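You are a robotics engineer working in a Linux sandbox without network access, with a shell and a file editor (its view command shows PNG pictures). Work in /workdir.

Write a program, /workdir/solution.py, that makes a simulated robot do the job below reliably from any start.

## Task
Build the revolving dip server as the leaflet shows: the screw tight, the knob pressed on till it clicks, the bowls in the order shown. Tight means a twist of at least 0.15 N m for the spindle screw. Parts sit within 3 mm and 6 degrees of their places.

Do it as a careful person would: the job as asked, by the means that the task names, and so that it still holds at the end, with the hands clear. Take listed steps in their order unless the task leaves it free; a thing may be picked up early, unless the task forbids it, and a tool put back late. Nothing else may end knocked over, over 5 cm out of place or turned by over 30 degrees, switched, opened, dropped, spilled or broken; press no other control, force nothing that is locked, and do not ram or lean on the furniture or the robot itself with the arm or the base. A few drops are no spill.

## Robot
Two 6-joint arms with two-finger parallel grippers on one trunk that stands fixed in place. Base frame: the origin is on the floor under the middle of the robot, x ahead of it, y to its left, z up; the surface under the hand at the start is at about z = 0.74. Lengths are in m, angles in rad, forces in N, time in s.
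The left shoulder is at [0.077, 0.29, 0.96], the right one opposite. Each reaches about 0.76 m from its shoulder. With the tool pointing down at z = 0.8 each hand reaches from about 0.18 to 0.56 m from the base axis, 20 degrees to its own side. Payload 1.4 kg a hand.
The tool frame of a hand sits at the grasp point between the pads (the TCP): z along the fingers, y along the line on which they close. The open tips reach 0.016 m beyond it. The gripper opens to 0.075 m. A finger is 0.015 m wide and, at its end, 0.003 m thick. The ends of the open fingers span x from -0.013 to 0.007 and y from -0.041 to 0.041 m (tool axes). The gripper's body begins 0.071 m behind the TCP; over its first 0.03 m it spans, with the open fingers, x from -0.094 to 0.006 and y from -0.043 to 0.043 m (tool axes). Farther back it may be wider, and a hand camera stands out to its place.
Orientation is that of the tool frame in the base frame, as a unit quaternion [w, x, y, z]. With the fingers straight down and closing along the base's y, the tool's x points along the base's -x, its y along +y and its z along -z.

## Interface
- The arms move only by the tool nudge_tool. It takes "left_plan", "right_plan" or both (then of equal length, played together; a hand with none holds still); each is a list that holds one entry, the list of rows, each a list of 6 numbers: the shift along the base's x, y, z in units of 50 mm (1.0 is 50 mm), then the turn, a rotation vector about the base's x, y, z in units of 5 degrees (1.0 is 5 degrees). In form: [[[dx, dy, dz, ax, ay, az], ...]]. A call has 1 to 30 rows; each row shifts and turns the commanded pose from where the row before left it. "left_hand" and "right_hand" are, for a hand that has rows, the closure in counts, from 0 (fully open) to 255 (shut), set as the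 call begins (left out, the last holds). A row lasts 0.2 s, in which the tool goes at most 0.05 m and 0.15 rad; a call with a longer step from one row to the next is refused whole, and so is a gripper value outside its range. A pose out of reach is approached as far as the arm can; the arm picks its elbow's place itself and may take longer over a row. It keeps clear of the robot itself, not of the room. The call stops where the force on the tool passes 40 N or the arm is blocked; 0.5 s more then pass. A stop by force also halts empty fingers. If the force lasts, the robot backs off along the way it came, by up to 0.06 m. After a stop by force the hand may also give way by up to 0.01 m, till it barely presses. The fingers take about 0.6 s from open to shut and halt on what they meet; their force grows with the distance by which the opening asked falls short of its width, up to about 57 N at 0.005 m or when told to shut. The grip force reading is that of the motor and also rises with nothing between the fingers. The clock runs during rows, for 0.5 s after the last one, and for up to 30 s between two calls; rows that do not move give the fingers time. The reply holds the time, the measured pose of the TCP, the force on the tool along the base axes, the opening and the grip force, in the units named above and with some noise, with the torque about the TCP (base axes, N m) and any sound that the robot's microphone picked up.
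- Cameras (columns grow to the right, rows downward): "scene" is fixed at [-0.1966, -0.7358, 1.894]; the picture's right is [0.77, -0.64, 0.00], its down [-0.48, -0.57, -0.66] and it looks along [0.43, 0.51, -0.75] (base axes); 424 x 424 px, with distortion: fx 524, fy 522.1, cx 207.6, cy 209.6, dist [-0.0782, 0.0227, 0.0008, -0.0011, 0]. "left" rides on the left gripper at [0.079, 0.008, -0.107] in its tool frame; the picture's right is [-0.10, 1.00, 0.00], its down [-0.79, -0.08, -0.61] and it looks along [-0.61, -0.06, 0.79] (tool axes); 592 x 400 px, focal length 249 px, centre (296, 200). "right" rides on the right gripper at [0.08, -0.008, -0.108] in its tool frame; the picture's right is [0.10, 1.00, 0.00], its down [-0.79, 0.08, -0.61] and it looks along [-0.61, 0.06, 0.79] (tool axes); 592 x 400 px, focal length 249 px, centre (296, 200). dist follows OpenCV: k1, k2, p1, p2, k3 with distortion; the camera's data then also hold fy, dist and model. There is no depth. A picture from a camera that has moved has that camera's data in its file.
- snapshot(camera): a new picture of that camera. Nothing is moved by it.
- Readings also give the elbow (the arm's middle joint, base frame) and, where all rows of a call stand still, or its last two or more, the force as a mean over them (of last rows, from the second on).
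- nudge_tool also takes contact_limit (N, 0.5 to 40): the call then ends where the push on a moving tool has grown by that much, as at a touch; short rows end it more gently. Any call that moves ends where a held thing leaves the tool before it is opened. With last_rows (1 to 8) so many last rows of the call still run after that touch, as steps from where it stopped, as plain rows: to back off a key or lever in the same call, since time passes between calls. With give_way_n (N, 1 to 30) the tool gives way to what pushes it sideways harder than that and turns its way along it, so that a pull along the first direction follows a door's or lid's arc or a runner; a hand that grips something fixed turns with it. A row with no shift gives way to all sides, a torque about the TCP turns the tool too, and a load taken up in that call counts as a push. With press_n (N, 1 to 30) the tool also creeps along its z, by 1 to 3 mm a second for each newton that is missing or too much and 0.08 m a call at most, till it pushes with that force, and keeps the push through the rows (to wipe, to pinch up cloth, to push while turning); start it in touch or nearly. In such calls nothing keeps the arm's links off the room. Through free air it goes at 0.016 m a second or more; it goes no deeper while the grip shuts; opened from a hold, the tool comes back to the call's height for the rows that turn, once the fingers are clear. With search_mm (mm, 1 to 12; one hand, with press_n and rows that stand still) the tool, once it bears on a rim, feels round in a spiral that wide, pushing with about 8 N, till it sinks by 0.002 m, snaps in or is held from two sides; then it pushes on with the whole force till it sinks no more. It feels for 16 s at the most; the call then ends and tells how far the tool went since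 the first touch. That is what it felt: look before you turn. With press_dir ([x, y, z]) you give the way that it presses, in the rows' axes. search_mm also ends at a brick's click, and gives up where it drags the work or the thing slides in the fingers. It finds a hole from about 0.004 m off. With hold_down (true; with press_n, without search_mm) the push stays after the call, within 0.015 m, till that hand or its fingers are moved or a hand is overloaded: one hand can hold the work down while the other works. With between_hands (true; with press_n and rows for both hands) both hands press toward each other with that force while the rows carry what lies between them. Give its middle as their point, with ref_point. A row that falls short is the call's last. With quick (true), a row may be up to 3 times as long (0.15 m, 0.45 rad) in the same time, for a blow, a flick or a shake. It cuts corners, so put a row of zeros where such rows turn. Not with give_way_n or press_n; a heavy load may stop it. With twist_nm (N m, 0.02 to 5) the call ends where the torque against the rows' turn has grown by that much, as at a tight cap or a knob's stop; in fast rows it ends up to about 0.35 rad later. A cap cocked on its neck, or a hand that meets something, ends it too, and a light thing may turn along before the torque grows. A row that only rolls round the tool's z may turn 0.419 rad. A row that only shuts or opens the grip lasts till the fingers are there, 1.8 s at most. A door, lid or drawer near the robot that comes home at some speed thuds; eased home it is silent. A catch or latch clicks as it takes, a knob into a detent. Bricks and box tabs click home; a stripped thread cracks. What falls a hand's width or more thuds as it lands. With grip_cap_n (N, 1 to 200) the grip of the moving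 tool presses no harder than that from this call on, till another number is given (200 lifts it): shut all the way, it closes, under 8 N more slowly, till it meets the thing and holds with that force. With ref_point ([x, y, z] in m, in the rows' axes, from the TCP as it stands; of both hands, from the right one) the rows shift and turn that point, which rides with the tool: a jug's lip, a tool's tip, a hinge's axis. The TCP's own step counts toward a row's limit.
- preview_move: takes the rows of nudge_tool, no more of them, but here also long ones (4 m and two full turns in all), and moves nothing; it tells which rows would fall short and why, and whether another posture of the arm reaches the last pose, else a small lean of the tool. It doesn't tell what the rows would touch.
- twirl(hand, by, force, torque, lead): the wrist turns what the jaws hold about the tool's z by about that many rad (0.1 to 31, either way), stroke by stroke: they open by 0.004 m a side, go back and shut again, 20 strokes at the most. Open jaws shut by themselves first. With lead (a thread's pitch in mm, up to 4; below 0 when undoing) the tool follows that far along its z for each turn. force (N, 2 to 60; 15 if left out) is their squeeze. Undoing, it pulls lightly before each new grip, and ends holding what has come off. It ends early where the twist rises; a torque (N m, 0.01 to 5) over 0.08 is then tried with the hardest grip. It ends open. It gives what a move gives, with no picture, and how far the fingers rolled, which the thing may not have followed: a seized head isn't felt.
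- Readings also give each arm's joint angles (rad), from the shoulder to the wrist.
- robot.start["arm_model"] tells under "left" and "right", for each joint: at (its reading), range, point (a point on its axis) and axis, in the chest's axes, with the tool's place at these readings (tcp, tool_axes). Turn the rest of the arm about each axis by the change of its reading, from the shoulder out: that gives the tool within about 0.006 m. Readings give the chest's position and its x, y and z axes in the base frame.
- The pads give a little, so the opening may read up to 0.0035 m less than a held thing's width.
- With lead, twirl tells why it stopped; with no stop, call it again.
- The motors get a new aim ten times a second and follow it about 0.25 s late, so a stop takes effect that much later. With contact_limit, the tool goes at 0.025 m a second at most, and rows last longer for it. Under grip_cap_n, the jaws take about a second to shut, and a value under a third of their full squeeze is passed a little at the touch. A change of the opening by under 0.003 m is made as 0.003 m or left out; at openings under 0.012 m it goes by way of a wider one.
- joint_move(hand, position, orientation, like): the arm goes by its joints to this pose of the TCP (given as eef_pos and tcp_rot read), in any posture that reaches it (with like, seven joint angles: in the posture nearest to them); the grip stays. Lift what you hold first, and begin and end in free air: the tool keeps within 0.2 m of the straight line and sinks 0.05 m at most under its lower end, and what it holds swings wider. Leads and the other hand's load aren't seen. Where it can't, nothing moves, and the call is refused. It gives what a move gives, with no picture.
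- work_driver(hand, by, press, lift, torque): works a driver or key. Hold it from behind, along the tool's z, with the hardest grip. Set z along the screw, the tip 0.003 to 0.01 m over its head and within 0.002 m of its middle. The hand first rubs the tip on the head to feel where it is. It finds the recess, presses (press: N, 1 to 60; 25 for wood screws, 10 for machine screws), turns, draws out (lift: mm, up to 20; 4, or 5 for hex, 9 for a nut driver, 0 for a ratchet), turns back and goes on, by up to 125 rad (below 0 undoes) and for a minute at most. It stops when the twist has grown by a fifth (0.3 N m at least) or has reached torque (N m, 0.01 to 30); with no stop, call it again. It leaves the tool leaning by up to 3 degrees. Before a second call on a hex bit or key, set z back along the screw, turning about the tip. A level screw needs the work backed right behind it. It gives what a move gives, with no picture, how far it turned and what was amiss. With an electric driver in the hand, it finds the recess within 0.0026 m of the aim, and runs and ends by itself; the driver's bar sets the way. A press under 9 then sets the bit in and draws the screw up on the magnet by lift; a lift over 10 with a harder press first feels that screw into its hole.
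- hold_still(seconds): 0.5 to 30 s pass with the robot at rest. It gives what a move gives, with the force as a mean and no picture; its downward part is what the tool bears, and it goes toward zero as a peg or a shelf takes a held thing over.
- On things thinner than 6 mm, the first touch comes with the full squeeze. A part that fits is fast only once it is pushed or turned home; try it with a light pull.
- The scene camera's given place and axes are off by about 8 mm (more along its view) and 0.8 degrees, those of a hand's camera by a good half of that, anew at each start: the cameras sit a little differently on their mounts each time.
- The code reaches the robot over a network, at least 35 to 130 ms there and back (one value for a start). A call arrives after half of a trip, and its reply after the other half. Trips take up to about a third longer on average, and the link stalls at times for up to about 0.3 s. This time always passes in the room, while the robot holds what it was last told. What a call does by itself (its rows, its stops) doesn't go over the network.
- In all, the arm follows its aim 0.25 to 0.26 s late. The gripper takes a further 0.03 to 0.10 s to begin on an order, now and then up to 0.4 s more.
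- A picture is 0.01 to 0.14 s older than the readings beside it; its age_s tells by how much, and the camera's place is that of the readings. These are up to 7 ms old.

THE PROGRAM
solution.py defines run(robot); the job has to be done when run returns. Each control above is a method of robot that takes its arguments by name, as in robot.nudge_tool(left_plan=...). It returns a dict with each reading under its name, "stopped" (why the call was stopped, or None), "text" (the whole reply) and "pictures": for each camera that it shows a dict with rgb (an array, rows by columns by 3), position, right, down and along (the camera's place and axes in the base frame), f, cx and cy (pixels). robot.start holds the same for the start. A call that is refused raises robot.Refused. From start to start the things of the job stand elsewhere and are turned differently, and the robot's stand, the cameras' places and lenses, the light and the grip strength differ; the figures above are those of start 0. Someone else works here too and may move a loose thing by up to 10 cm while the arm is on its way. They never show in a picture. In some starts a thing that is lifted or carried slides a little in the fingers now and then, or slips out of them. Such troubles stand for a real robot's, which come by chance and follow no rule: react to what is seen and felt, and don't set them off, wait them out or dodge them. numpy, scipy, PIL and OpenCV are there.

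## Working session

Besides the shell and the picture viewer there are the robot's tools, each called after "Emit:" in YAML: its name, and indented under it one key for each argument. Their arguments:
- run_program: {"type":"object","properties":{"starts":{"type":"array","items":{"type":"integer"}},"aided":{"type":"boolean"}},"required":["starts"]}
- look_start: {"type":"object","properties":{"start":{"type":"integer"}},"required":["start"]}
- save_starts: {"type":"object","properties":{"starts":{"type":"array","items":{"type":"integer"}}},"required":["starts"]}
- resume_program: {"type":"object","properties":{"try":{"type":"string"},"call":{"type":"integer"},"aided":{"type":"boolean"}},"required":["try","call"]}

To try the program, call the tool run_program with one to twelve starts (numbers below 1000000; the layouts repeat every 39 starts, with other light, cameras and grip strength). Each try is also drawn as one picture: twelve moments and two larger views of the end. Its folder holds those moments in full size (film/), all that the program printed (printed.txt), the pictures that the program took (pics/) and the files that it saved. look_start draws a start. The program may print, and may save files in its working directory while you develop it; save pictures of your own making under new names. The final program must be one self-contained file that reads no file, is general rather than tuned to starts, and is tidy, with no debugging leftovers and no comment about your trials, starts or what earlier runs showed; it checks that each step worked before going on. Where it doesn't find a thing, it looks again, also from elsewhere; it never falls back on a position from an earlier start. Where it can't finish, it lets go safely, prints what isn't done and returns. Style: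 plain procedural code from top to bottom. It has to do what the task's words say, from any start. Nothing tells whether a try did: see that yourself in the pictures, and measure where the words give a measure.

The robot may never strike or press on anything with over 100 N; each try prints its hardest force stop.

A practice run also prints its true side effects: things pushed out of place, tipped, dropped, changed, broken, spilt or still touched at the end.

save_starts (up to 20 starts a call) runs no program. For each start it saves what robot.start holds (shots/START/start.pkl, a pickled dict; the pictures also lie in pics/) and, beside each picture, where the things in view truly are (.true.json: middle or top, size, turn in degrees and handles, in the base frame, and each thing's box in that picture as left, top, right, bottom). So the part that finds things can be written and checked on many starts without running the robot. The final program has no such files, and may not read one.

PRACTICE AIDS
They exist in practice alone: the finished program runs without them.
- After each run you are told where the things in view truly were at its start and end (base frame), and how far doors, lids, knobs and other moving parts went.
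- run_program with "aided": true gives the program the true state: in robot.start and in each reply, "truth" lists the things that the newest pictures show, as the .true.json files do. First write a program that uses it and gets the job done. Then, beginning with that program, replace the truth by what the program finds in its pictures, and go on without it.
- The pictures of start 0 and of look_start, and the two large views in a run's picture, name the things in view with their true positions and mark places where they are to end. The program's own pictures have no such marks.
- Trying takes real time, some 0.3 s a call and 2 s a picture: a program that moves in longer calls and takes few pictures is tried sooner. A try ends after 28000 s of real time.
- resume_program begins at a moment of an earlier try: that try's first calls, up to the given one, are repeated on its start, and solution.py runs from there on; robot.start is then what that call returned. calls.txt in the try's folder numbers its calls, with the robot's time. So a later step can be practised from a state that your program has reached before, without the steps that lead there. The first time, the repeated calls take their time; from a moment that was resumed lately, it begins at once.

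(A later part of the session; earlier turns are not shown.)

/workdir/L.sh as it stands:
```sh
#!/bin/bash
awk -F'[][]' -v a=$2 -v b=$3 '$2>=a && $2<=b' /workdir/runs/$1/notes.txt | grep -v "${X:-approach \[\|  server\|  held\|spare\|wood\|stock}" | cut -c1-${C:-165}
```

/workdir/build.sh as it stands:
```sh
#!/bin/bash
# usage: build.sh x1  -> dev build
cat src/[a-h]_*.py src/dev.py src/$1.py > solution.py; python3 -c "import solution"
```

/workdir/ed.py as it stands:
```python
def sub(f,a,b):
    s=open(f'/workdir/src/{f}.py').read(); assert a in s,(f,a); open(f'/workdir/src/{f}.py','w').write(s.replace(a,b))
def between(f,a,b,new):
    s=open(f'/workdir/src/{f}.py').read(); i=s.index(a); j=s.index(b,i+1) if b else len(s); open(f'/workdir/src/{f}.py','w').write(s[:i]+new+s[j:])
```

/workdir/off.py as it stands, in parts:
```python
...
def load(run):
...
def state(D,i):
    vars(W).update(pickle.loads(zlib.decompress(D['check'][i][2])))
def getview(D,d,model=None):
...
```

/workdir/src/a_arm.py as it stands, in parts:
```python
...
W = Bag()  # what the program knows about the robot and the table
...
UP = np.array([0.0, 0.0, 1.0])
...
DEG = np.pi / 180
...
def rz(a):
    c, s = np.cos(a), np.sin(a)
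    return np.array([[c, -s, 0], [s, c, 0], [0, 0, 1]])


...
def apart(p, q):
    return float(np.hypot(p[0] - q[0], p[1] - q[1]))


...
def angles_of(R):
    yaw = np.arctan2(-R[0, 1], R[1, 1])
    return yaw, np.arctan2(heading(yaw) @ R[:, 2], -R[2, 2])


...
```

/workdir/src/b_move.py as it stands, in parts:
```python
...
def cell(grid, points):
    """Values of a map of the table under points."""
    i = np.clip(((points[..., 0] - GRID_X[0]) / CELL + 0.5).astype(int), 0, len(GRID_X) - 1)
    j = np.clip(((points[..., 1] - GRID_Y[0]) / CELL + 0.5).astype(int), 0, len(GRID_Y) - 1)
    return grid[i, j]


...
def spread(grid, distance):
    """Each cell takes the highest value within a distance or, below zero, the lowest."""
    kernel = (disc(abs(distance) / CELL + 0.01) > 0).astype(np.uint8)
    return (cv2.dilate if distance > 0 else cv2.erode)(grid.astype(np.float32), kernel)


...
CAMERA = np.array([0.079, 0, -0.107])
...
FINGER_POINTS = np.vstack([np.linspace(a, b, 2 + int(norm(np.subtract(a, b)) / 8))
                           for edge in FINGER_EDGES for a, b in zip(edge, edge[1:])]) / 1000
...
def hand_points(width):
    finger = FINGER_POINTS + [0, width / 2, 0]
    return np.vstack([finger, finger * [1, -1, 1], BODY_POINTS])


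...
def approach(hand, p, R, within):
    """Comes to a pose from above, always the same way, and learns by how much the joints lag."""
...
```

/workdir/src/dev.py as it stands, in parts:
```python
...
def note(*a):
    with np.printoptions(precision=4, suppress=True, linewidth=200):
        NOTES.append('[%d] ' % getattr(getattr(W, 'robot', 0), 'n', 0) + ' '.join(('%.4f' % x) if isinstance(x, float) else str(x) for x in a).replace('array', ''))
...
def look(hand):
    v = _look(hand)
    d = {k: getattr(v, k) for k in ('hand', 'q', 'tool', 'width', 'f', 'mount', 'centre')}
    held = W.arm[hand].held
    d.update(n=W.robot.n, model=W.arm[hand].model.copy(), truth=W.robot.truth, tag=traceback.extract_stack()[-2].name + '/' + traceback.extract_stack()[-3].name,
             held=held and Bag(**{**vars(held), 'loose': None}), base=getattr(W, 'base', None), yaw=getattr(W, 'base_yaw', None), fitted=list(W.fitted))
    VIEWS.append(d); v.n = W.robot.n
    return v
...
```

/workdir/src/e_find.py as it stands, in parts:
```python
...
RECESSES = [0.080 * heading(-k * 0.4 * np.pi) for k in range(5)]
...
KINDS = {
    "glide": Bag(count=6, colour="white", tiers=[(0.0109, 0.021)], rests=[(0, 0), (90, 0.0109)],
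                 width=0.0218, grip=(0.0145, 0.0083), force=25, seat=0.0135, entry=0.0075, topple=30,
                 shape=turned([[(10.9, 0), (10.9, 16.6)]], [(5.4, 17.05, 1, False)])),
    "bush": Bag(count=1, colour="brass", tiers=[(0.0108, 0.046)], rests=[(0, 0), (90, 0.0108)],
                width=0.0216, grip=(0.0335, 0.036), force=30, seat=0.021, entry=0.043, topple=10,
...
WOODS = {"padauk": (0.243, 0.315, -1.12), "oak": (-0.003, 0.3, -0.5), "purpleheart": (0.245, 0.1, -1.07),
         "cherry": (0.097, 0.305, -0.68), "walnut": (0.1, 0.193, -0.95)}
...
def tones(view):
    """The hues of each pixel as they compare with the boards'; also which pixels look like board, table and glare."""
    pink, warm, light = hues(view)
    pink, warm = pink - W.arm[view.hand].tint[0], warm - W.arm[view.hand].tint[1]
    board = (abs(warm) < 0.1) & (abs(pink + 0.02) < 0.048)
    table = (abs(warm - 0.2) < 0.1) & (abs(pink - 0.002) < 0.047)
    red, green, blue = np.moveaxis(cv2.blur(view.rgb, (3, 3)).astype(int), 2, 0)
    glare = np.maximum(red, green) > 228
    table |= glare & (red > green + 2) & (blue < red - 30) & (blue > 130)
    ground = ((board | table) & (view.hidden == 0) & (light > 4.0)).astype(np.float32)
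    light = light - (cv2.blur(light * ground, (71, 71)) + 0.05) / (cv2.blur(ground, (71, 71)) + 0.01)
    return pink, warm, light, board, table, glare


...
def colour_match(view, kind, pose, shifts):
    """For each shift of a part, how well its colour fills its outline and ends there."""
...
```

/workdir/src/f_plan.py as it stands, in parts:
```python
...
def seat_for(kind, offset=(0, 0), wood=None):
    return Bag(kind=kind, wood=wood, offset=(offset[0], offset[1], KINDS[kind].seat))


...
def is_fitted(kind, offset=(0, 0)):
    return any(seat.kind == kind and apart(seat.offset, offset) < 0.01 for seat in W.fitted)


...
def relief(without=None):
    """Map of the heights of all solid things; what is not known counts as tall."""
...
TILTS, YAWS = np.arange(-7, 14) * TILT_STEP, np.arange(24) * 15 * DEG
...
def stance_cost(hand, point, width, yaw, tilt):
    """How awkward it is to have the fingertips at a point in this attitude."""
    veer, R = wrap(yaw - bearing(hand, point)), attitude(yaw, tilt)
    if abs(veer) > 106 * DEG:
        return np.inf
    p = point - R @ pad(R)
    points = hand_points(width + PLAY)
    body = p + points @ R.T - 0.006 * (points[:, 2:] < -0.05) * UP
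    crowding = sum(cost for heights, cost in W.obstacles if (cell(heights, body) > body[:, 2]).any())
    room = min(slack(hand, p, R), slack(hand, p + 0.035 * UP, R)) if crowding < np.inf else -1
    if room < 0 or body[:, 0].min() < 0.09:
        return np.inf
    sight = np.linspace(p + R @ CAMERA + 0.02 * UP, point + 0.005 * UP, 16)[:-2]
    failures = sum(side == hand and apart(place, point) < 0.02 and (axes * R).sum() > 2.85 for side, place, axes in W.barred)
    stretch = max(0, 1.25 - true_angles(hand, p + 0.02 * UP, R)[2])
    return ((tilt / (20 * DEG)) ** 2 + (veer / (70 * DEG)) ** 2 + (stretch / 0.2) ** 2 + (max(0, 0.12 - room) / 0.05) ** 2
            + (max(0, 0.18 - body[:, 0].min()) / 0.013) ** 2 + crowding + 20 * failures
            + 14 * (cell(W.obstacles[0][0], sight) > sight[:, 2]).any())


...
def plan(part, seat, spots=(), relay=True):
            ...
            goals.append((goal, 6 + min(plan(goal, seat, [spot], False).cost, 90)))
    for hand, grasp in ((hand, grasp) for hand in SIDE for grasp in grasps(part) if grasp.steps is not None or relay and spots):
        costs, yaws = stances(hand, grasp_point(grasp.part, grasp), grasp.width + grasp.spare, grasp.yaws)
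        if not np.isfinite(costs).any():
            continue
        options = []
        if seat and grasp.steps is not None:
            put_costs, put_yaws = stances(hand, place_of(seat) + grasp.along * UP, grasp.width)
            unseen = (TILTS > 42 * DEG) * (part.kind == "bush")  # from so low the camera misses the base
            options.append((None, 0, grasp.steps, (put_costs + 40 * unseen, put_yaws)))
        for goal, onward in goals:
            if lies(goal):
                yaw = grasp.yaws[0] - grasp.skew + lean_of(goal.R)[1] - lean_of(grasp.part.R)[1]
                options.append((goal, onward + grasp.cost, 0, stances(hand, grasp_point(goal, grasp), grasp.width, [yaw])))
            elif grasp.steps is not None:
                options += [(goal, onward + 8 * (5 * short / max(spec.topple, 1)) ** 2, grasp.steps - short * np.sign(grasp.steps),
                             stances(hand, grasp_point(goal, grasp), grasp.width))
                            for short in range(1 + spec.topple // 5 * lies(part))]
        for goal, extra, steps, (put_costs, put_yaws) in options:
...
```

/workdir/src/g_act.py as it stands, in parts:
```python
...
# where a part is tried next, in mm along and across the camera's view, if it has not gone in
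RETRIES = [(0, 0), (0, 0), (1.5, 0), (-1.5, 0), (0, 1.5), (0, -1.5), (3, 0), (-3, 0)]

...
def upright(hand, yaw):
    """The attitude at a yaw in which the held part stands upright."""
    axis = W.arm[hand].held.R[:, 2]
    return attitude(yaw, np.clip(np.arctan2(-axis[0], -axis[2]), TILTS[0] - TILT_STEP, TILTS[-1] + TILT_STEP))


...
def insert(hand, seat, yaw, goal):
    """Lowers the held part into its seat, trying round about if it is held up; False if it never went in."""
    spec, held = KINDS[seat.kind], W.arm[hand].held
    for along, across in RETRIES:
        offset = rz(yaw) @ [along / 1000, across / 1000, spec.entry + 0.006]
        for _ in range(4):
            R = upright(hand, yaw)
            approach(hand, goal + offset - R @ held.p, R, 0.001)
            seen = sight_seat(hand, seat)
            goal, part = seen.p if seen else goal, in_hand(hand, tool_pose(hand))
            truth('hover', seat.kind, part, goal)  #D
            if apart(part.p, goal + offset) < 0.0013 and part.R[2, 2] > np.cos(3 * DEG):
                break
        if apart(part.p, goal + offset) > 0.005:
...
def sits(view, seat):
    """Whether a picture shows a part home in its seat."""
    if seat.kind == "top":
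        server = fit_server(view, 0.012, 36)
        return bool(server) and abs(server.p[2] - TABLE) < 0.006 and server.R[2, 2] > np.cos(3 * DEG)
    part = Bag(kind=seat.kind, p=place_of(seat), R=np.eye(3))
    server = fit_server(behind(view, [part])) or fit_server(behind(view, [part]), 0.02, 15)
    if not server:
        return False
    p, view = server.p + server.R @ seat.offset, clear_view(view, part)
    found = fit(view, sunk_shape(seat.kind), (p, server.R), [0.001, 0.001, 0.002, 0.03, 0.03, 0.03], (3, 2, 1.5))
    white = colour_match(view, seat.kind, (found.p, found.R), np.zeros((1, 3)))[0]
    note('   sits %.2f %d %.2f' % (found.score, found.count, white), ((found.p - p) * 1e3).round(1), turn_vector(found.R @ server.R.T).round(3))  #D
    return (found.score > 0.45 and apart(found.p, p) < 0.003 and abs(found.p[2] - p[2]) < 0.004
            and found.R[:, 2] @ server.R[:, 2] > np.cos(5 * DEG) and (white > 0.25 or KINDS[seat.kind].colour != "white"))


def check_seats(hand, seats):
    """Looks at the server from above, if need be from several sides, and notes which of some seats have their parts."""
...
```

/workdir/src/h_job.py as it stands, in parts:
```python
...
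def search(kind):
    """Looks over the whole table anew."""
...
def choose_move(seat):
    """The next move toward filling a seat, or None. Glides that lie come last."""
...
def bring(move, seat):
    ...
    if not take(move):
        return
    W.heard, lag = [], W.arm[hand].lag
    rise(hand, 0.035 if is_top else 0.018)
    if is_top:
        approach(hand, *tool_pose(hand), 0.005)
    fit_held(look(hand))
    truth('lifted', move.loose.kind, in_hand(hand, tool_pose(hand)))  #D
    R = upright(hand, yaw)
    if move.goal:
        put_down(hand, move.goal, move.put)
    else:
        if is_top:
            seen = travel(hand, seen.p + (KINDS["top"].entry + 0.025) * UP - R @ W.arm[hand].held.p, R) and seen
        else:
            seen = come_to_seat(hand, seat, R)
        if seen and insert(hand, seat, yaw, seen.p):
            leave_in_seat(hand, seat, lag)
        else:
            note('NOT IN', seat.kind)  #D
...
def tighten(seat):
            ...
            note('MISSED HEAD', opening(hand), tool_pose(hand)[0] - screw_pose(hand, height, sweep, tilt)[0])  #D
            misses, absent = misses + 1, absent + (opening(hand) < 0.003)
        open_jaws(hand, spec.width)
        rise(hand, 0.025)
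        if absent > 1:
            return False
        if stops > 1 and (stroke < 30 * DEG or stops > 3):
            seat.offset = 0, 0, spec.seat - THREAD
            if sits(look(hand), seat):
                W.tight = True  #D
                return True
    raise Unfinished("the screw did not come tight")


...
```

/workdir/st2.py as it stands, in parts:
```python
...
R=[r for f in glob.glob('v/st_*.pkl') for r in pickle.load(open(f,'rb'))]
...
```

```bash
cd /workdir && cat src/xf.py; tail -c 400 src/xr.py; cat > ed1.py <<'EOF'
from ed import *
sub('e_find','(blue < red - 30) & (blue > 130)\n','(blue < red - 30) & (blue > 130) & (warm > 0.07)\n')
sub('g_act','''    return (found.score > 0.45 and apart(found.p, p) < 0.003 and abs(found.p[2] - p[2]) < 0.004
            and found.R[:, 2] @ server.R[:, 2] > np.cos(5 * DEG) and (white > 0.25 or KINDS[seat.kind].colour != "white"))
''','''    there = found.score > 0.82 and found.count >= 24 or found.score > 0.45 and (white > 0.25 or KINDS[seat.kind].colour != "white")
    return there and apart(found.p, p) < 0.003 and abs(found.p[2] - p[2]) < 0.004 and found.R[:, 2] @ server.R[:, 2] > np.cos(5 * DEG)
''')
sub('h_job','''            if sits(look(hand), seat):
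                W.tight = True  #D
                return True
''','''            if not sits(look(hand), seat):
                check_seats(hand, [seat])
            if seat not in W.fitted:
                break
            W.tight = True  #D
            return True
''')
EOF
python3 ed1.py; cat st.py | head -40; cat st2.py
```

```text
def run(robot): dev_run(robot, _run)
6lpCQp2/Bev8/yGkU70bCGtLXKiTrKX5Ql40EkV53RVdJ1V8WqnEjpdztYmcqqPggCeNBkhsJKt5Iwc+RyNdRB7/U9fF6cjkTtNibDoL+f5ZemhqpyVcgYnhP+3v41UitvkqVlEbC/n8mp0Y0Usrza42kr5GBvFFWI2m5HBl4I1EvXQgAAAAAKWPR8NVPiLId2caZu/8fL0Kxdw==')
    try:
        build()
        print("The dip server is built.")
    except Unfinished as trouble:
        print("Not done:", trouble)
    withdraw()
def run(robot): dev_run(robot, job)
# offline: sits() on filled and empty seats; python3 st.py 'RUN*' -> v/st.pkl
from off import *
import re
rows=[]
for r in sorted(os.path.basename(r) for r in glob.glob('runs/'+sys.argv[1]) if os.path.exists(r+'/log.pkl')):
    D=load(r)
    for n,d in sorted(D['by'].items()):
        if not ('leave_in_seat' in d['tag'] or 'check_seats' in d['tag']) or not d['truth']: continue
        v=getview(D,n,d['model']); fitted=list(W.fitted); base,yaw=W.base,W.base_yaw
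        if not is_fitted('top'): seats=[seat_for('glide',p) for p in POCKETS]+[seat_for('bush')]
        elif not is_fitted('knob'): seats=[seat_for(k) for k in ('washer','screw','knob')][int(is_fitted('screw')):][:2+int(is_fitted('washer'))]
        else: seats=[seat_for('bowl',p) for p in RECESSES]
        tb=[t for t in v.truth if t['name'].endswith(('base','top')) and apart(t['centre'],base)<.04]
        if not tb: continue
        for s in seats:
            W.fitted,W.base,W.base_yaw=list(fitted),base,yaw
            pos=place_of(s)-base+at_height(np.array(tb[0]['centre']),TABLE)
            there=any(s.kind in t['name'].split()[-1] and apart(t['centre'],pos)<.006 for t in v.truth)
            known=is_fitted(s.kind,s.offset)
            if there!=known and known is False: continue
            if known and not there and s.kind!='screw': continue
            if not known: W.fitted.append(s)
            NOTES.clear(); ok=sits(v,s); l=[x for x in NOTES if 'sits' in x]
            if l: a=l[-1].split('sits')[1].split(); rows.append((s.kind,known,there,ok,float(a[0]),int(a[1]),float(a[2]),r[1:3]+'_'+r[9:],n,'check' in d['tag'],s is not None and bool(fitted) and apart(fitted[-1].offset,s.offset)<.001 and fitted[-1].kind==s.kind))
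pickle.dump(rows,open('v/st_%s.pkl'%sys.argv[2],'wb'))
import pickle,glob,numpy as np
R=[r for f in glob.glob('v/st_*.pkl') for r in pickle.load(open(f,'rb'))]
for k in ('glide','bush','washer','screw','knob','bowl'):
    T=[r for r in R if r[0]==k and r[1] and r[2] and (r[9] or r[10])]; F=[r for r in R if r[0]==k and not r[1]]
    print(k,'real',len(T),'rejected',sum(not r[3] for r in T),[r[4:9] for r in sorted(T,key=lambda r:r[4]) if not r[3] and r[7]!='29_53'][:7])
    print('   weakest accepted',[r[4:7] for r in sorted(T,key=lambda r:r[4]) if r[3]][:8])
    print('   empty',len(F),'accepted',sum(r[3] for r in F),[r[3:9] for r in sorted(F,key=lambda r:-r[4]-r[3])[:8]])
```

```bash
cd /workdir && cat > ed1.py <<'EOF'
from ed import *
sub('g_act','''    white = colour_match(view, seat.kind, (found.p, found.R), np.zeros((1, 3)))[0]
    note('   sits %.2f %d %.2f' % (found.score, found.count, white)''','''    colour = colour_match(view, seat.kind, (found.p, found.R), np.zeros((1, 3)))[0]
    note('   sits %.2f %d %.2f' % (found.score, found.count, colour)''')
sub('g_act','''found.score > 0.45 and (white > 0.25 or KINDS[seat.kind].colour != "white")''','''found.score > 0.5 and (colour > 0.25 or seat.kind in ("screw", "knob"))''')
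sub('g_act','''    spec, held = KINDS[seat.kind], W.arm[hand].held
    for along, across in RETRIES:
        offset = rz(yaw) @ [along / 1000, across / 1000, spec.entry + 0.006]
''','''    spec, held, tilt = KINDS[seat.kind], W.arm[hand].held, angles_of(upright(hand, yaw))[1]
    drift = 1.2 if seat.kind in ("washer", "bowl") else np.sin(tilt)  # in mm: a part that touches down slides away from the camera
    for along, across in RETRIES:
        offset = rz(yaw) @ [(along - drift) / 1000, across / 1000, spec.entry + 0.006]
''')
sub('f_plan','''            unseen = (TILTS > 42 * DEG) * (part.kind == "bush")  # from so low the camera misses the base
            options.append((None, 0, grasp.steps, (put_costs + 40 * unseen, put_yaws)))
''','''            unseen = {"bush": 40 * (TILTS > 42 * DEG), "bowl": 12 * (TILTS > 27 * DEG)}  # from so low the camera misses the seat
            options.append((None, 0, grasp.steps, (put_costs + unseen.get(part.kind, 0), put_yaws)))
''')
EOF
python3 ed1.py
cat > tb.py <<'EOF'
from off import *
for r in sorted(os.path.basename(r) for a in sys.argv[1:] for r in glob.glob('runs/'+a)):
    D=load(r); out=[]
    idx=[i for i,c in enumerate(D['check']) if c[1]=='bowl'][:5]
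    for k,i in enumerate(idx):
        state(D,i); W.robot=Bag(n=0,truth=None)
        seat=seat_for('bowl',RECESSES[k],list(WOODS)[k])
        m=choose_move(seat)
        out.append('%s %.0f t%.0f%s'%(m.hand[0],m.cost,angles_of(m.put)[1]/DEG,' STAGE' if m.goal else '') if m else 'none')
    print(r,out,flush=True)
EOF
(python3 tb.py '027*' '029*' > v/tb1.txt 2>&1 &); python3 tb.py '025*' '026*'; sleep 20; cat v/tb1.txt; grep -h "move bowl" runs/027_start80/notes.txt runs/029_start49/notes.txt runs/027_start82/notes.txt
```

```text
025_start1 ['r 2 t15', 'r 0 t0', 'r 1 t15', 'r 2 t20', 'r 6 t25']
025_start11 ['r 3 t25', 'r 4 t25', 'r 1 t10', 'r 3 t25', 'l 8 t25']
025_start26 ['r 8 t25', 'r 1 t15', 'r 3 t20', 'r 2 t15', 'r 8 t0 STAGE']
025_start36 ['r 19 t35', 'r 2 t20', 'r 20 t50 STAGE', 'r 21 t45 STAGE', 'r 37 t25 STAGE']
025_start7 ['r 15 t35 STAGE', 'r 1 t10', 'r 15 t40 STAGE', 'r 4 t25', 'r 9 t5 STAGE']
026_start15 ['r 24 t45', 'r 6 t10', 'l 1 t15', 'r 22 t35', 'l 30 t50 STAGE']
026_start19 ['r 3 t25', 'r 1 t0', 'r 4 t25', 'r 0 t5', 'r 4 t-5']
026_start23 ['r 26 t45', 'r 3 t20', 'r 17 t35 STAGE', 'r 3 t25', 'r 26 t40']
026_start38 ['r 16 t35 STAGE', 'r 1 t15', 'r 18 t40 STAGE', 'r 9 t25', 'r 7 t25']
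026_start9 ['r 5 t25', 'r 1 t15', 'r 6 t25', 'r 9 t25', 'r 14 t30 STAGE']
027_start78 ['r 0 t5', 'r 0 t0', 'r 1 t10', 'r 3 t25', 'r 6 t25']
027_start80 ['r 4 t25', 'r 1 t10', 'r 5 t25', 'r 5 t25', 'r 10 t15 STAGE']
027_start82 ['r 6 t25', 'r 1 t10', 'r 2 t20', 'r 4 t25', 'r 10 t25']
027_start83 []
027_start84 ['r 3 t25', 'r 3 t5', 'r 0 t0', 'r 2 t20', 'r 8 t25']
029_start47 ['r 2 t20', 'r 0 t5', 'r 1 t10', 'l 1 t15', 'r 7 t0 STAGE']
029_start49 ['r 21 t40', 'r 3 t20', 'r 19 t40 STAGE', 'r 19 t40 STAGE', 'r 20 t35 STAGE']
029_start51 ['r 4 t25', 'r 1 t10', 'r 1 t15', 'r 2 t20', 'r 6 t5 STAGE']
029_start53 []
029_start55 ['r 5 t25', 'r 1 t10', 'r 0 t5', 'r 4 t25', 'r 7 t5 STAGE']
029_start57 ['r 19 t35', 'r 1 t15', 'r 17 t40 STAGE', 'r 3 t20', 'r 21 t35']
029_start59 ['r 11 t25 STAGE', 'r 2 t20', 'r 13 t35 STAGE', 'r 4 t25', 'r 5 t25']
[741] move bowl right 4.3 [ 0.61  -0.237  0.749] [-15.  25.  15.  25.   0.] None
[772] move bowl right 0.6 [ 0.527 -0.33   0.749] [15. 10. 45. 10.  0.] None
[804] move bowl right 4.7 [ 0.603 -0.129  0.748] [15. 30. 45. 30.  0.] None
[892] move bowl right 4.6 [ 0.622 -0.355  0.75 ] [-0. 30. 30. 30.  0.] None
[925] move bowl right 8.0 [ 0.525 -0.237  0.749] [-75.  35.  30.  35.   0.] None
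[1147] move bowl left 1.4 [0.464 0.096 0.787] [ 15.  10. -15.  10.   0.] None
[713] move bowl right 9.1 [ 0.647 -0.197  0.749] [-15.  40.  30.  40.   0.] None
[747] move bowl right 3.2 [ 0.579 -0.309  0.749] [15. 20. 30. 20.  0.] None
[783] move bowl right 10.3 [ 0.649 -0.107  0.748] [15. 40. 45. 40.  0.] None
[816] move bowl right 10.4 [ 0.679 -0.278  0.749] [-0. 45. 60. 45.  0.] None
[850] move bowl right 9.3 [ 0.535 -0.166  0.749] [-45.  35.  45.  35.   0.] None
[1019] move bowl right 10.4 [ 0.51  -0.134  0.749] [-15.  35.  75.  35.   0.] None
[706] move bowl right 4.9 [ 0.589 -0.2    0.75 ] [30. 30. 45. 30.  0.] None
[744] move bowl right 1.1 [ 0.525 -0.3    0.75 ] [15. 10. 45. 10.  0.] None
[774] move bowl right 2.1 [ 0.538 -0.098  0.75 ] [30. 20. 45. 20.  0.] None
[806] move bowl right 3.9 [ 0.613 -0.333  0.751] [-0. 25. 60. 25.  0.] None
[837] move bowl right 7.1 [ 0.489 -0.198  0.75 ] [-75.  30.  60.  30.   0.] None
[974] move bowl left 2.3 [ 0.374 -0.11   0.749] [-45.  20. -30.  20.   0.] None
```

```bash
cd /workdir && grep -h "SLIPPED" runs/02[2-9]*/notes.txt | cut -c1-70; cat runs/02[2-9]*/notes.txt | grep -c "] move"; cat > bw.py <<'EOF'
import re,glob,sys,numpy as np
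for f in sorted(glob.glob('runs/02[5-9]*/notes.txt')):
    out=[];cur=None
    for l in open(f):
        m=re.match(r'\[(\d+)\] move bowl (\w+) (\S+) \[[^\]]*\] \[([^\]]*)\] None',l)
        if m: a=[float(x) for x in m[4].split()]; cur=[m[2][0],a[2],a[3],0]; out.append(cur)
        if cur and re.search(r'lowered bowl',l): cur[3]+=1
    print(f[5:17],' | '.join('%s y%.0f t%.0f n%d'%tuple(c) for c in out))
EOF
python3 bw.py
```

```text
[358] SLIPPED glide [0.3918 0.4695 0.7903]
[1175] SLIPPED screw [0.4006 0.0653 0.8159]
[140] SLIPPED glide [0.4944 0.0574 0.7708]
618
025_start1/n r y30 t15 n1 | r y60 t0 n1 | r y45 t15 n2 | r y75 t20 n1 | r y45 t25 n1
025_start11/ r y30 t25 n1 | r y45 t25 n1 | r y60 t10 n2 | r y45 t25 n1 | l y-30 t30 n1
025_start26/ r y30 t30 n1 | r y30 t15 n1 | r y45 t20 n1 | r y45 t15 n1 | l y-30 t15 n1
025_start36/ r y30 t35 n1 | r y30 t20 n1 | r y45 t50 n1 | r y45 t45 n1 | r y45 t40 n1
025_start7/n r y15 t35 n1 | r y15 t10 n1 | r y45 t40 n1 | r y30 t25 n1 | r y30 t35 n1
026_start15/ r y60 t45 n1 | r y45 t10 n2 | l y-30 t15 n1 | r y75 t35 n1 | l y-45 t50 n0 | r y60 t40 n1
026_start19/ r y15 t25 n1 | r y-0 t0 n1 | r y30 t25 n4 | r y45 t5 n1 | r y135 t-5 n2
026_start23/ r y30 t45 n1 | r y30 t20 n1 | r y45 t35 n1 | r y45 t25 n1 | r y45 t40 n0 | l y-15 t35 n1
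026_start38/ r y45 t35 n1 | r y45 t15 n1 | r y45 t40 n1 | r y60 t30 n1 | r y45 t30 n1
026_start9/n r y30 t30 n1 | r y45 t15 n1 | r y45 t30 n4 | r y30 t30 n1 | r y45 t30 n1
027_start78/ r y45 t5 n1 | r y45 t0 n1 | r y60 t10 n1 | r y60 t25 n1 | r y45 t25 n1
027_start80/ r y15 t25 n1 | r y45 t10 n1 | r y45 t30 n4 | r y30 t30 n1 | r y30 t35 n8 | l y-15 t10 n1
027_start82/ r y45 t30 n1 | r y45 t10 n1 | r y45 t20 n1 | r y60 t25 n1 | r y60 t30 n5 | l y-30 t20 n1
027_start83/ 
027_start84/ r y30 t25 n1 | r y30 t5 n0 | r y-30 t-10 n1 | r y45 t0 n1 | r y90 t20 n1 | r y60 t30 n1
028_start83/ r y45 t25 n1 | r y75 t0 n1 | r y60 t15 n1 | r y60 t30 n1 | l y-15 t25 n1
029_start47/ r y60 t20 n1 | r y45 t5 n1 | r y75 t10 n1 | l y-30 t15 n1 | r y45 t30 n1
029_start49/ r y30 t40 n1 | r y30 t20 n1 | r y45 t40 n1 | r y60 t45 n1 | r y45 t35 n8 | r y75 t35 n6
029_start51/ r y30 t25 n1 | r y30 t10 n1 | r y45 t15 n1 | r y30 t20 n1 | r y45 t35 n2
029_start53/ 
029_start55/ r y30 t30 n1 | r y30 t10 n1 | r y45 t5 n1 | r y45 t25 n1 | r y45 t35 n1
029_start57/ r y30 t35 n1 | r y45 t15 n1 | r y45 t40 n1 | r y45 t20 n1 | r y45 t35 n1
029_start59/ r y45 t30 n1 | r y45 t20 n1 | r y45 t35 n1 | r y45 t25 n1 | r y60 t30 n1
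```

```bash
cd /workdir && cat > ed1.py <<'EOF'
from ed import *
sub('f_plan','''            unseen = {"bush": 40 * (TILTS > 42 * DEG), "bowl": 12 * (TILTS > 27 * DEG)}  # from so low the camera misses the seat
            options.append((None, 0, grasp.steps, (put_costs + unseen.get(part.kind, 0), put_yaws)))
''','''            unseen = (TILTS > 42 * DEG) * (part.kind == "bush")  # from so low the camera misses the base
            options.append((None, 0, grasp.steps, (put_costs + 40 * unseen, put_yaws)))
''')
sub('f_plan','''    sight = np.linspace(p + R @ CAMERA + 0.02 * UP, point + 0.005 * UP, 16)[:-2]
''','''    sought = point + (-0.02 if is_fitted("knob") and apart(point, W.base) < 0.1 else 0.005) * UP  # the knob may hide a recess
    sight = np.linspace(p + R @ CAMERA + 0.02 * UP, sought, 16)[:-2]
''')
EOF
python3 ed1.py; sed -i "s/'%s %.0f t%.0f%s'%(m.hand\[0\],m.cost,/'%s %.0f y%.0f t%.0f%s'%(m.hand[0],m.cost,angles_of(m.put)[0]\/DEG,/" tb.py
(python3 tb.py '027*' '029*' > v/tb1.txt 2>&1 &); python3 tb.py '025*' '026*'; sleep 10; cat v/tb1.txt; ./L.sh 029_start49 1019 1134 | grep -E "move|lowered bowl|hover|held" | cut -c1-170 | head -60
```

```text
025_start1 ['r 2 y30 t15', 'r 0 y60 t0', 'r 1 y45 t15', 'r 2 y75 t20', 'r 6 y45 t25']
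025_start11 ['r 3 y30 t25', 'r 4 y45 t25', 'r 1 y60 t10', 'r 3 y45 t25', 'l 7 y-30 t30']
025_start26 ['r 5 y30 t30', 'r 1 y30 t15', 'r 3 y45 t20', 'r 2 y45 t15', 'r 8 y45 t0 STAGE']
025_start36 ['r 7 y30 t35', 'r 2 y30 t20', 'r 13 y45 t50', 'r 12 y45 t45', 'r 25 y15 t25 STAGE']
025_start7 ['r 7 y15 t35', 'r 1 y15 t10', 'r 8 y45 t40', 'r 4 y30 t25', 'r 7 y30 t35']
026_start15 ['r 12 y60 t45', 'r 6 y45 t10', 'l 1 y-30 t15', 'r 10 y75 t35', 'l 24 y-45 t50']
026_start19 ['r 3 y15 t25', 'r 1 y-0 t0', 'r 4 y30 t25', 'r 0 y45 t5', 'r 4 y135 t-5']
026_start23 ['r 14 y30 t45', 'r 3 y30 t20', 'r 8 y45 t35', 'r 3 y45 t25', 'r 14 y45 t40']
026_start38 ['r 7 y45 t35', 'r 1 y45 t15', 'r 12 y45 t40', 'r 6 y60 t30', 'r 5 y45 t30']
026_start9 ['r 5 y30 t30', 'r 1 y45 t15', 'r 5 y45 t30', 'r 6 y30 t30', 'r 7 y30 t35']
027_start78 ['r 0 y45 t5', 'r 0 y45 t0', 'r 1 y60 t10', 'r 3 y60 t25', 'r 6 y45 t25']
027_start80 ['r 4 y15 t25', 'r 1 y45 t10', 'r 5 y45 t30', 'r 5 y30 t30', 'r 9 y60 t30']
027_start82 ['r 5 y45 t30', 'r 1 y45 t10', 'r 2 y45 t20', 'r 4 y60 t25', 'r 7 y60 t30']
027_start83 []
027_start84 ['r 3 y30 t25', 'r 3 y30 t5', 'r 0 y45 t0', 'r 2 y90 t20', 'r 7 y45 t30']
029_start47 ['r 2 y60 t20', 'r 0 y45 t5', 'r 1 y75 t10', 'l 1 y-30 t15', 'r 7 y60 t35']
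029_start49 ['r 9 y30 t40', 'r 3 y30 t20', 'r 10 y45 t40', 'r 10 y60 t45', 'r 9 y45 t35']
029_start51 ['r 4 y30 t25', 'r 1 y30 t10', 'r 1 y45 t15', 'r 2 y30 t20', 'r 8 y45 t30']
029_start53 []
029_start55 ['r 5 y30 t30', 'r 1 y30 t10', 'r 0 y45 t5', 'r 4 y45 t25', 'r 8 y30 t35']
029_start57 ['r 7 y30 t35', 'r 1 y45 t15', 'r 10 y45 t40', 'r 3 y45 t20', 'r 9 y45 t35']
029_start59 ['r 6 y45 t30', 'r 2 y45 t20', 'r 7 y45 t35', 'r 4 y45 t25', 'r 5 y60 t30']
[1019] move bowl right 10.4 [ 0.51  -0.134  0.749] [-15.  35.  75.  35.   0.] None
[1043]    hover bowl err [-9.1  1.4  0.1] tilt 1 0 z [0.792, 0.823] believed [-1.3 -0.6 12. ] true [-2.   1.3 11.9]
[1047]    hover bowl err [-10.1   1.4  -0.4] tilt 1 0 z [0.791, 0.822] believed [ 0.1  0.3 11.2] true [-0.   2.3 11.7]
[1051]    lowered bowl err [-10.3   2.8  -0.5] tilt 1 2 z [0.785, 0.816] believed [1.9 1.6 5.2] true [1.1 0.6 5.6]
[1057]    hover bowl err [-9.9  0.5 -0.1] tilt 3 1 z [0.792, 0.825] believed [ 0.1 -0.8 12.7] true [-0.6  1.  12.8]
[1061]    lowered bowl err [-9.4  0.3 -0.2] tilt 4 2 z [0.784, 0.818] believed [2.  3.  6.1] true [0.4 2.8 6.3]
[1066]    hover bowl err [-9.8  0.9  0.2] tilt 2 1 z [0.793, 0.825] believed [-0.   1.4 13.3] true [-0.8  2.6 13.1]
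[1070]    lowered bowl err [-8.8  2.4 -1.9] tilt 1 1 z [0.786, 0.817] believed [3.2 6.  4.2] true [1.4 5.5 6.1]
[1078]    hover bowl err [-9.2  2.7 -0.4] tilt 1 2 z [0.789, 0.82] believed [-5.3 -3.5  8.6] true [-6.6 -2.7  9. ]
[1083]    hover bowl err [-9.3  1.6 -0.5] tilt 2 1 z [0.793, 0.825] believed [ 0.8 -3.1 12.9] true [-0.1 -1.3 13.4]
[1086]    hover bowl err [-8.8  1.4  0.2] tilt 1 1 z [0.791, 0.822] believed [-0.8 -0.6 10.8] true [-2.1  1.2 10.6]
[1090]    lowered bowl err [-9.6  2.1 -0.3] tilt 1 1 z [0.785, 0.816] believed [0.3 0.9 4.8] true [-0.4  0.8  5.1]
[1095]    hover bowl err [-9.8  1.7 -0.8] tilt 1 0 z [0.792, 0.823] believed [-2.8 -1.2 11.7] true [-3.2  0.5 12.6]
[1100]    hover bowl err [-9.9  2.3 -0. ] tilt 1 0 z [0.792, 0.824] believed [-1.7 -0.7 12.4] true [-2.2  0.6 12.5]
[1104]    lowered bowl err [-9.6  2.1 -0.4] tilt 2 1 z [0.785, 0.817] believed [2.8 5.1 5.9] true [1.2 3.8 6.3]
[1112]    hover bowl err [-9.3  2.2 -0.2] tilt 2 0 z [0.794, 0.826] believed [-1.8 -0.7 14. ] true [-2.4  0.6 14.2]
[1117]    hover bowl err [-9.8  1.8 -0.2] tilt 2 0 z [0.793, 0.825] believed [ 2.2  1.1 13.4] true [ 1.7  2.5 13.6]
[1121]    hover bowl err [-8.8  2.   0.3] tilt 1 1 z [0.79, 0.822] believed [ 0.7 -1.1 10.8] true [-0.6  0.3 10.5]
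[1125]    lowered bowl err [-8.9  2.5 -0.6] tilt 1 1 z [0.784, 0.815] believed [2.2 1.2 4.2] true [-0.2 -0.2  4.8]
```

```bash
cd /workdir && cat > tt.py <<'EOF'
from off import *
D=load(sys.argv[1])
for n,d in sorted(D['by'].items()):
    if int(sys.argv[2])<=n<=int(sys.argv[3]) and d['held']:
        v=getview(D,n,d['model']); p,R=v.grip; held=d['held']
        body=p+hand_points(0.053)@R.T; W.loose=[]
        H=relief(); gap=body[:,2]-cell(spread(H,.0025),body); k=len(FINGER_POINTS)*2; i=k+gap[k:].argmin()
        print(n,d['tag'],np.degrees(angles_of(R)).round(),'z %.4f'%p[2],'gap %.1f'%(gap[i]*1e3),hand_points(.053)[i],'h %.3f'%cell(spread(H,.0025),body[i]),'cam',(v.eye[0]-W.base).round(3))
EOF
python3 tt.py 029_start49 880 1134; ./L.sh 029_start49 700 1134 | grep -E "lowered right" | cut -c1-150
```

```text
880 sight_seat/insert [45. 35.] z 0.8229 gap 31.5 [ 0.012 -0.048 -0.064] h 0.836 cam [-0.057 -0.013  0.126]
883 sight_seat/insert [45. 35.] z 0.8232 gap 31.3 [ 0.0861 -0.0097 -0.085 ] h 0.812 cam [-0.059 -0.014  0.126]
887 sight_seat/insert [45. 36.] z 0.8160 gap 24.0 [ 0.1037 -0.008  -0.1   ] h 0.812 cam [-0.057 -0.012  0.117]
894 sight_seat/insert [45. 39.] z 0.8262 gap 27.0 [ 0.0861 -0.0097 -0.085 ] h 0.812 cam [-0.061 -0.017  0.123]
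897 sight_seat/insert [45. 40.] z 0.8246 gap 21.1 [ 0.0904 -0.0037 -0.085 ] h 0.812 cam [-0.06  -0.016  0.119]
901 sight_seat/insert [45. 40.] z 0.8156 gap 12.8 [ 0.1037 -0.008  -0.1   ] h 0.812 cam [-0.059 -0.013  0.108]
909 sight_seat/insert [45. 42.] z 0.8231 gap 15.5 [ 0.1037 -0.008  -0.1   ] h 0.812 cam [-0.063 -0.017  0.112]
914 sight_seat/insert [45. 44.] z 0.8219 gap 11.3 [ 0.1037 -0.008  -0.1   ] h 0.812 cam [-0.061 -0.015  0.108]
918 sight_seat/insert [45. 44.] z 0.8212 gap 10.8 [ 0.1037 -0.008  -0.1   ] h 0.812 cam [-0.062 -0.017  0.108]
922 sight_seat/insert [45. 44.] z 0.8144 gap 1.8 [ 0.1037 -0.008  -0.1   ] h 0.812 cam [-0.059 -0.014  0.099]
928 sight_seat/insert [45. 43.] z 0.8217 gap 9.8 [ 0.0904 -0.0037 -0.085 ] h 0.812 cam [-0.061 -0.019  0.109]
933 sight_seat/insert [45. 51.] z 0.8231 gap -5.3 [ 0.1037 -0.008  -0.1   ] h 0.812 cam [-0.066 -0.025  0.095]
938 sight_seat/insert [45. 52.] z 0.8212 gap -11.4 [ 0.1037 -0.008  -0.1   ] h 0.812 cam [-0.067 -0.024  0.089]
943 sight_seat/insert [45. 53.] z 0.8229 gap -10.4 [ 0.1037 -0.008  -0.1   ] h 0.812 cam [-0.067 -0.022  0.09 ]
947 sight_seat/insert [45. 53.] z 0.8153 gap -17.7 [ 0.1037 -0.008  -0.1   ] h 0.812 cam [-0.07  -0.02   0.083]
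952 sight_seat/insert [45. 54.] z 0.8210 gap -14.6 [ 0.1037 -0.008  -0.1   ] h 0.812 cam [-0.067 -0.023  0.086]
957 sight_seat/insert [45. 53.] z 0.8231 gap -11.9 [ 0.1037 -0.008  -0.1   ] h 0.812 cam [-0.064 -0.019  0.089]
961 sight_seat/insert [45. 53.] z 0.8203 gap -13.7 [ 0.1037 -0.008  -0.1   ] h 0.812 cam [-0.067 -0.02   0.087]
966 sight_seat/insert [45. 53.] z 0.8204 gap -13.7 [ 0.1037 -0.008  -0.1   ] h 0.812 cam [-0.066 -0.021  0.087]
970 sight_seat/insert [45. 53.] z 0.8169 gap -16.9 [ 0.1037 -0.008  -0.1   ] h 0.812 cam [-0.067 -0.02   0.084]
975 sight_seat/insert [45. 53.] z 0.8233 gap -12.1 [ 0.1037 -0.008  -0.1   ] h 0.812 cam [-0.063 -0.022  0.089]
979 sight_seat/insert [45. 54.] z 0.8186 gap -17.2 [ 0.1037 -0.008  -0.1   ] h 0.812 cam [-0.064 -0.021  0.084]
986 sight_seat/insert [45. 54.] z 0.8229 gap -13.9 [ 0.1037 -0.008  -0.1   ] h 0.812 cam [-0.065 -0.018  0.087]
991 sight_seat/insert [45. 54.] z 0.8203 gap -15.5 [ 0.1037 -0.008  -0.1   ] h 0.812 cam [-0.063 -0.018  0.085]
994 sight_seat/insert [45. 54.] z 0.8197 gap -16.4 [ 0.1037 -0.008  -0.1   ] h 0.812 cam [-0.064 -0.018  0.084]
999 sight_seat/insert [45. 53.] z 0.8193 gap -15.6 [ 0.1037 -0.008  -0.1   ] h 0.812 cam [-0.068 -0.025  0.085]
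1004 sight_seat/insert [45. 53.] z 0.8208 gap -13.8 [ 0.1037 -0.008  -0.1   ] h 0.812 cam [-0.068 -0.024  0.087]
1008 sight_seat/insert [45. 53.] z 0.8176 gap -17.2 [ 0.1037 -0.008  -0.1   ] h 0.812 cam [-0.069 -0.023  0.083]
1034 bring/install [-15.  34.] z 0.8029 gap 74.1 [ 0.0904  0.0037 -0.085 ] h 0.749 cam [-0.034 -0.18   0.109]
1039 sight_seat/come_to_seat [74. 35.] z 0.8424 gap 51.1 [ 0.012  0.    -0.064] h 0.836 cam [ 0.    -0.043  0.146]
1043 sight_seat/insert [75. 36.] z 0.8223 gap 37.1 [ 0.0943 -0.021  -0.1   ] h 0.812 cam [-0.002 -0.042  0.125]
1047 sight_seat/insert [75. 36.] z 0.8213 gap 35.6 [ 0.0943 -0.021  -0.1   ] h 0.812 cam [-0.001 -0.041  0.124]
1051 sight_seat/insert [75. 36.] z 0.8151 gap 29.7 [ 0.0943 -0.021  -0.1   ] h 0.812 cam [-0.001 -0.041  0.117]
1057 sight_seat/insert [75. 38.] z 0.8231 gap 29.5 [ 0.012  0.    -0.064] h 0.836 cam [-0.003 -0.043  0.121]
1061 sight_seat/insert [75. 39.] z 0.8149 gap 20.8 [ 0.012  0.    -0.064] h 0.836 cam [-0.002 -0.041  0.111]
1066 sight_seat/insert [75. 37.] z 0.8236 gap 35.7 [ 0.0943  0.021  -0.1   ] h 0.812 cam [-0.003 -0.038  0.124]
1070 sight_seat/insert [75. 38.] z 0.8155 gap 4.8 [ 0.0676 -0.0037 -0.085 ] h 0.836 cam [-0.001 -0.037  0.114]
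1078 sight_seat/insert [75. 37.] z 0.8194 gap 27.2 [ 0.012  0.    -0.064] h 0.836 cam [-0.005 -0.045  0.12 ]
1083 sight_seat/insert [75. 39.] z 0.8231 gap 29.2 [ 0.012  0.    -0.064] h 0.836 cam [-0.    -0.047  0.12 ]
1086 sight_seat/insert [75. 38.] z 0.8208 gap 27.6 [ 0.012  0.    -0.064] h 0.836 cam [-0.002 -0.043  0.119]
1090 sight_seat/insert [75. 38.] z 0.8143 gap 20.8 [ 0.012  0.    -0.064] h 0.836 cam [-0.002 -0.043  0.112]
1095 sight_seat/insert [75. 38.] z 0.8220 gap 28.5 [ 0.012  0.    -0.064] h 0.836 cam [-0.004 -0.043  0.12 ]
1100 sight_seat/insert [75. 38.] z 0.8227 gap 29.1 [ 0.012  0.    -0.064] h 0.836 cam [-0.003 -0.044  0.12 ]
1104 sight_seat/insert [75. 39.] z 0.8153 gap 21.9 [ 0.0943 -0.021  -0.1   ] h 0.812 cam [-0.001 -0.041  0.11 ]
1112 sight_seat/insert [75. 39.] z 0.8241 gap 31.4 [ 0.0943  0.021  -0.1   ] h 0.812 cam [-0.002 -0.042  0.121]
1117 sight_seat/insert [75. 39.] z 0.8232 gap 28.9 [ 0.012  0.    -0.064] h 0.836 cam [ 0.    -0.043  0.119]
1121 sight_seat/insert [75. 38.] z 0.8204 gap 26.7 [ 0.012  0.    -0.064] h 0.836 cam [-0.    -0.044  0.118]
1125 sight_seat/insert [75. 38.] z 0.8136 gap 20.0 [ 0.012  0.    -0.064] h 0.836 cam [-0.002 -0.044  0.111]
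[702]    lowered right [414.5  66.5 832.3] F [-0.5, -0.7, 5.1] w 0.0462 gf 55.5000
[740]    lowered right [489.8  65.5 811.2] F [0.0, -0.1, 2.9] w 0.0510 gf 15.7000
[776]    lowered right [437.3 -10.4 811.4] F [1.7, 0.1, 3.2] w 0.0515 gf 16.6000
[809]    lowered right [348.9  16.1 806.7] F [-0.9, -1.3, 3.2] w 0.0508 gf 16.4000
[843]    lowered right [347.3 105.4 806.9] F [-0.4, -1.0, 3.0] w 0.0530 gf 16.4000
[885]    lowered right [433.5 141.6 816.1] F [-0.8, -1.3, 2.5] w 0.0530 gf 15.7000
[899]    lowered right [433.2 142.2 815.8] F [1.8, 0.2, 4.0] w 0.0530 gf 16.6000
[920]    lowered right [438.4 144.  814.2] F [-2.8, -3.5, 4.3] w 0.0530 gf 16.5000
[945]    lowered right [428.5 140.5 815.2] F [-2.1, -1.2, 6.6] w 0.0530 gf 16.5000
[968]    lowered right [432.  140.  816.9] F [-2.0, -1.3, 6.6] w 0.0530 gf 15.8000
[977]    lowered right [435.4 139.  818.4] F [-3.4, -4.3, 7.2] w 0.0530 gf 16.6000
[992]    lowered right [435.1 143.1 819.8] F [0.1, 1.4, 3.8] w 0.0530 gf 16.5000
[1006]    lowered right [429.6 137.5 817.6] F [-1.4, -0.8, 6.8] w 0.0530 gf 16.4000
[1049]    lowered right [437.9 140.7 815.2] F [1.5, 0.0, 6.3] w 0.0508 gf 16.4000
[1059]    lowered right [437.8 140.9 815.1] F [1.1, -0.1, 3.0] w 0.0508 gf 15.6000
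[1068]    lowered right [438.5 144.1 815.4] F [-1.6, -2.7, 4.9] w 0.0508 gf 16.6000
[1088]    lowered right [437.5 140.2 814. ] F [-0.4, -2.0, 5.0] w 0.0508 gf 17.0000
[1102]    lowered right [438.8 142.6 815.2] F [2.1, 0.9, 3.8] w 0.0508 gf 16.5000
[1123]    lowered right [438.1 139.6 813.5] F [-0.9, -2.4, 3.5] w 0.0508 gf 16.5000
```

```bash
cd /workdir && cat > ed1.py <<'EOF'
from ed import *
sub('g_act','RETRIES = [(0, 0), (0, 0), (1.5, 0), (-1.5, 0), (0, 1.5), (0, -1.5), (3, 0), (-3, 0)]','RETRIES = [(0, 0), (-1, 0), (0, 0), (0, 1.5), (0, -1.5), (1.5, 0), (-2.5, 0), (3, 0)]')
sub('g_act','''            R = upright(hand, yaw)
            approach(hand, goal + offset''','''            R = upright(hand, yaw)
            if angles_of(R)[1] > max(tilt + 8 * DEG, 40 * DEG):
                return False  # it has turned so far in the fingers that the camera would come down on the server
            approach(hand, goal + offset''')
EOF
python3 ed1.py; ./build.sh xf; (timeout 550 python3 det.py '029_start53' '029_start47' '027_start80' > v/d1.txt 2>&1 &); timeout 550 python3 det.py '029_start55' '029_start57' '026_start15'; sleep 5; cat v/d1.txt
```

```text
Traceback (most recent call last):
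  File "/workdir/det.py", line 24, in <module>
    D=setup(r); W.reply={'t':0}; N=NOTES[:]; checkpoint('x'); S[r]=CHECK[-1][2]; NOTES.clear()
  File "/workdir/det.py", line 5, in setup
    v,p,R=W.sightings[0]; e=place_camera(v,D['models'][v.hand]); W.base=e[0]+e[1]@p; W.base_yaw=np.arctan2(*(e[1]@R)[1::-1,0])
          ~~~~~~~~~~~^^^
IndexError: list index out of range
Traceback (most recent call last):
  File "/workdir/det.py", line 24, in <module>
    D=setup(r); W.reply={'t':0}; N=NOTES[:]; checkpoint('x'); S[r]=CHECK[-1][2]; NOTES.clear()
  File "/workdir/det.py", line 5, in setup
    v,p,R=W.sightings[0]; e=place_camera(v,D['models'][v.hand]); W.base=e[0]+e[1]@p; W.base_yaw=np.arctan2(*(e[1]@R)[1::-1,0])
          ~~~~~~~~~~~^^^
IndexError: list index out of range
```

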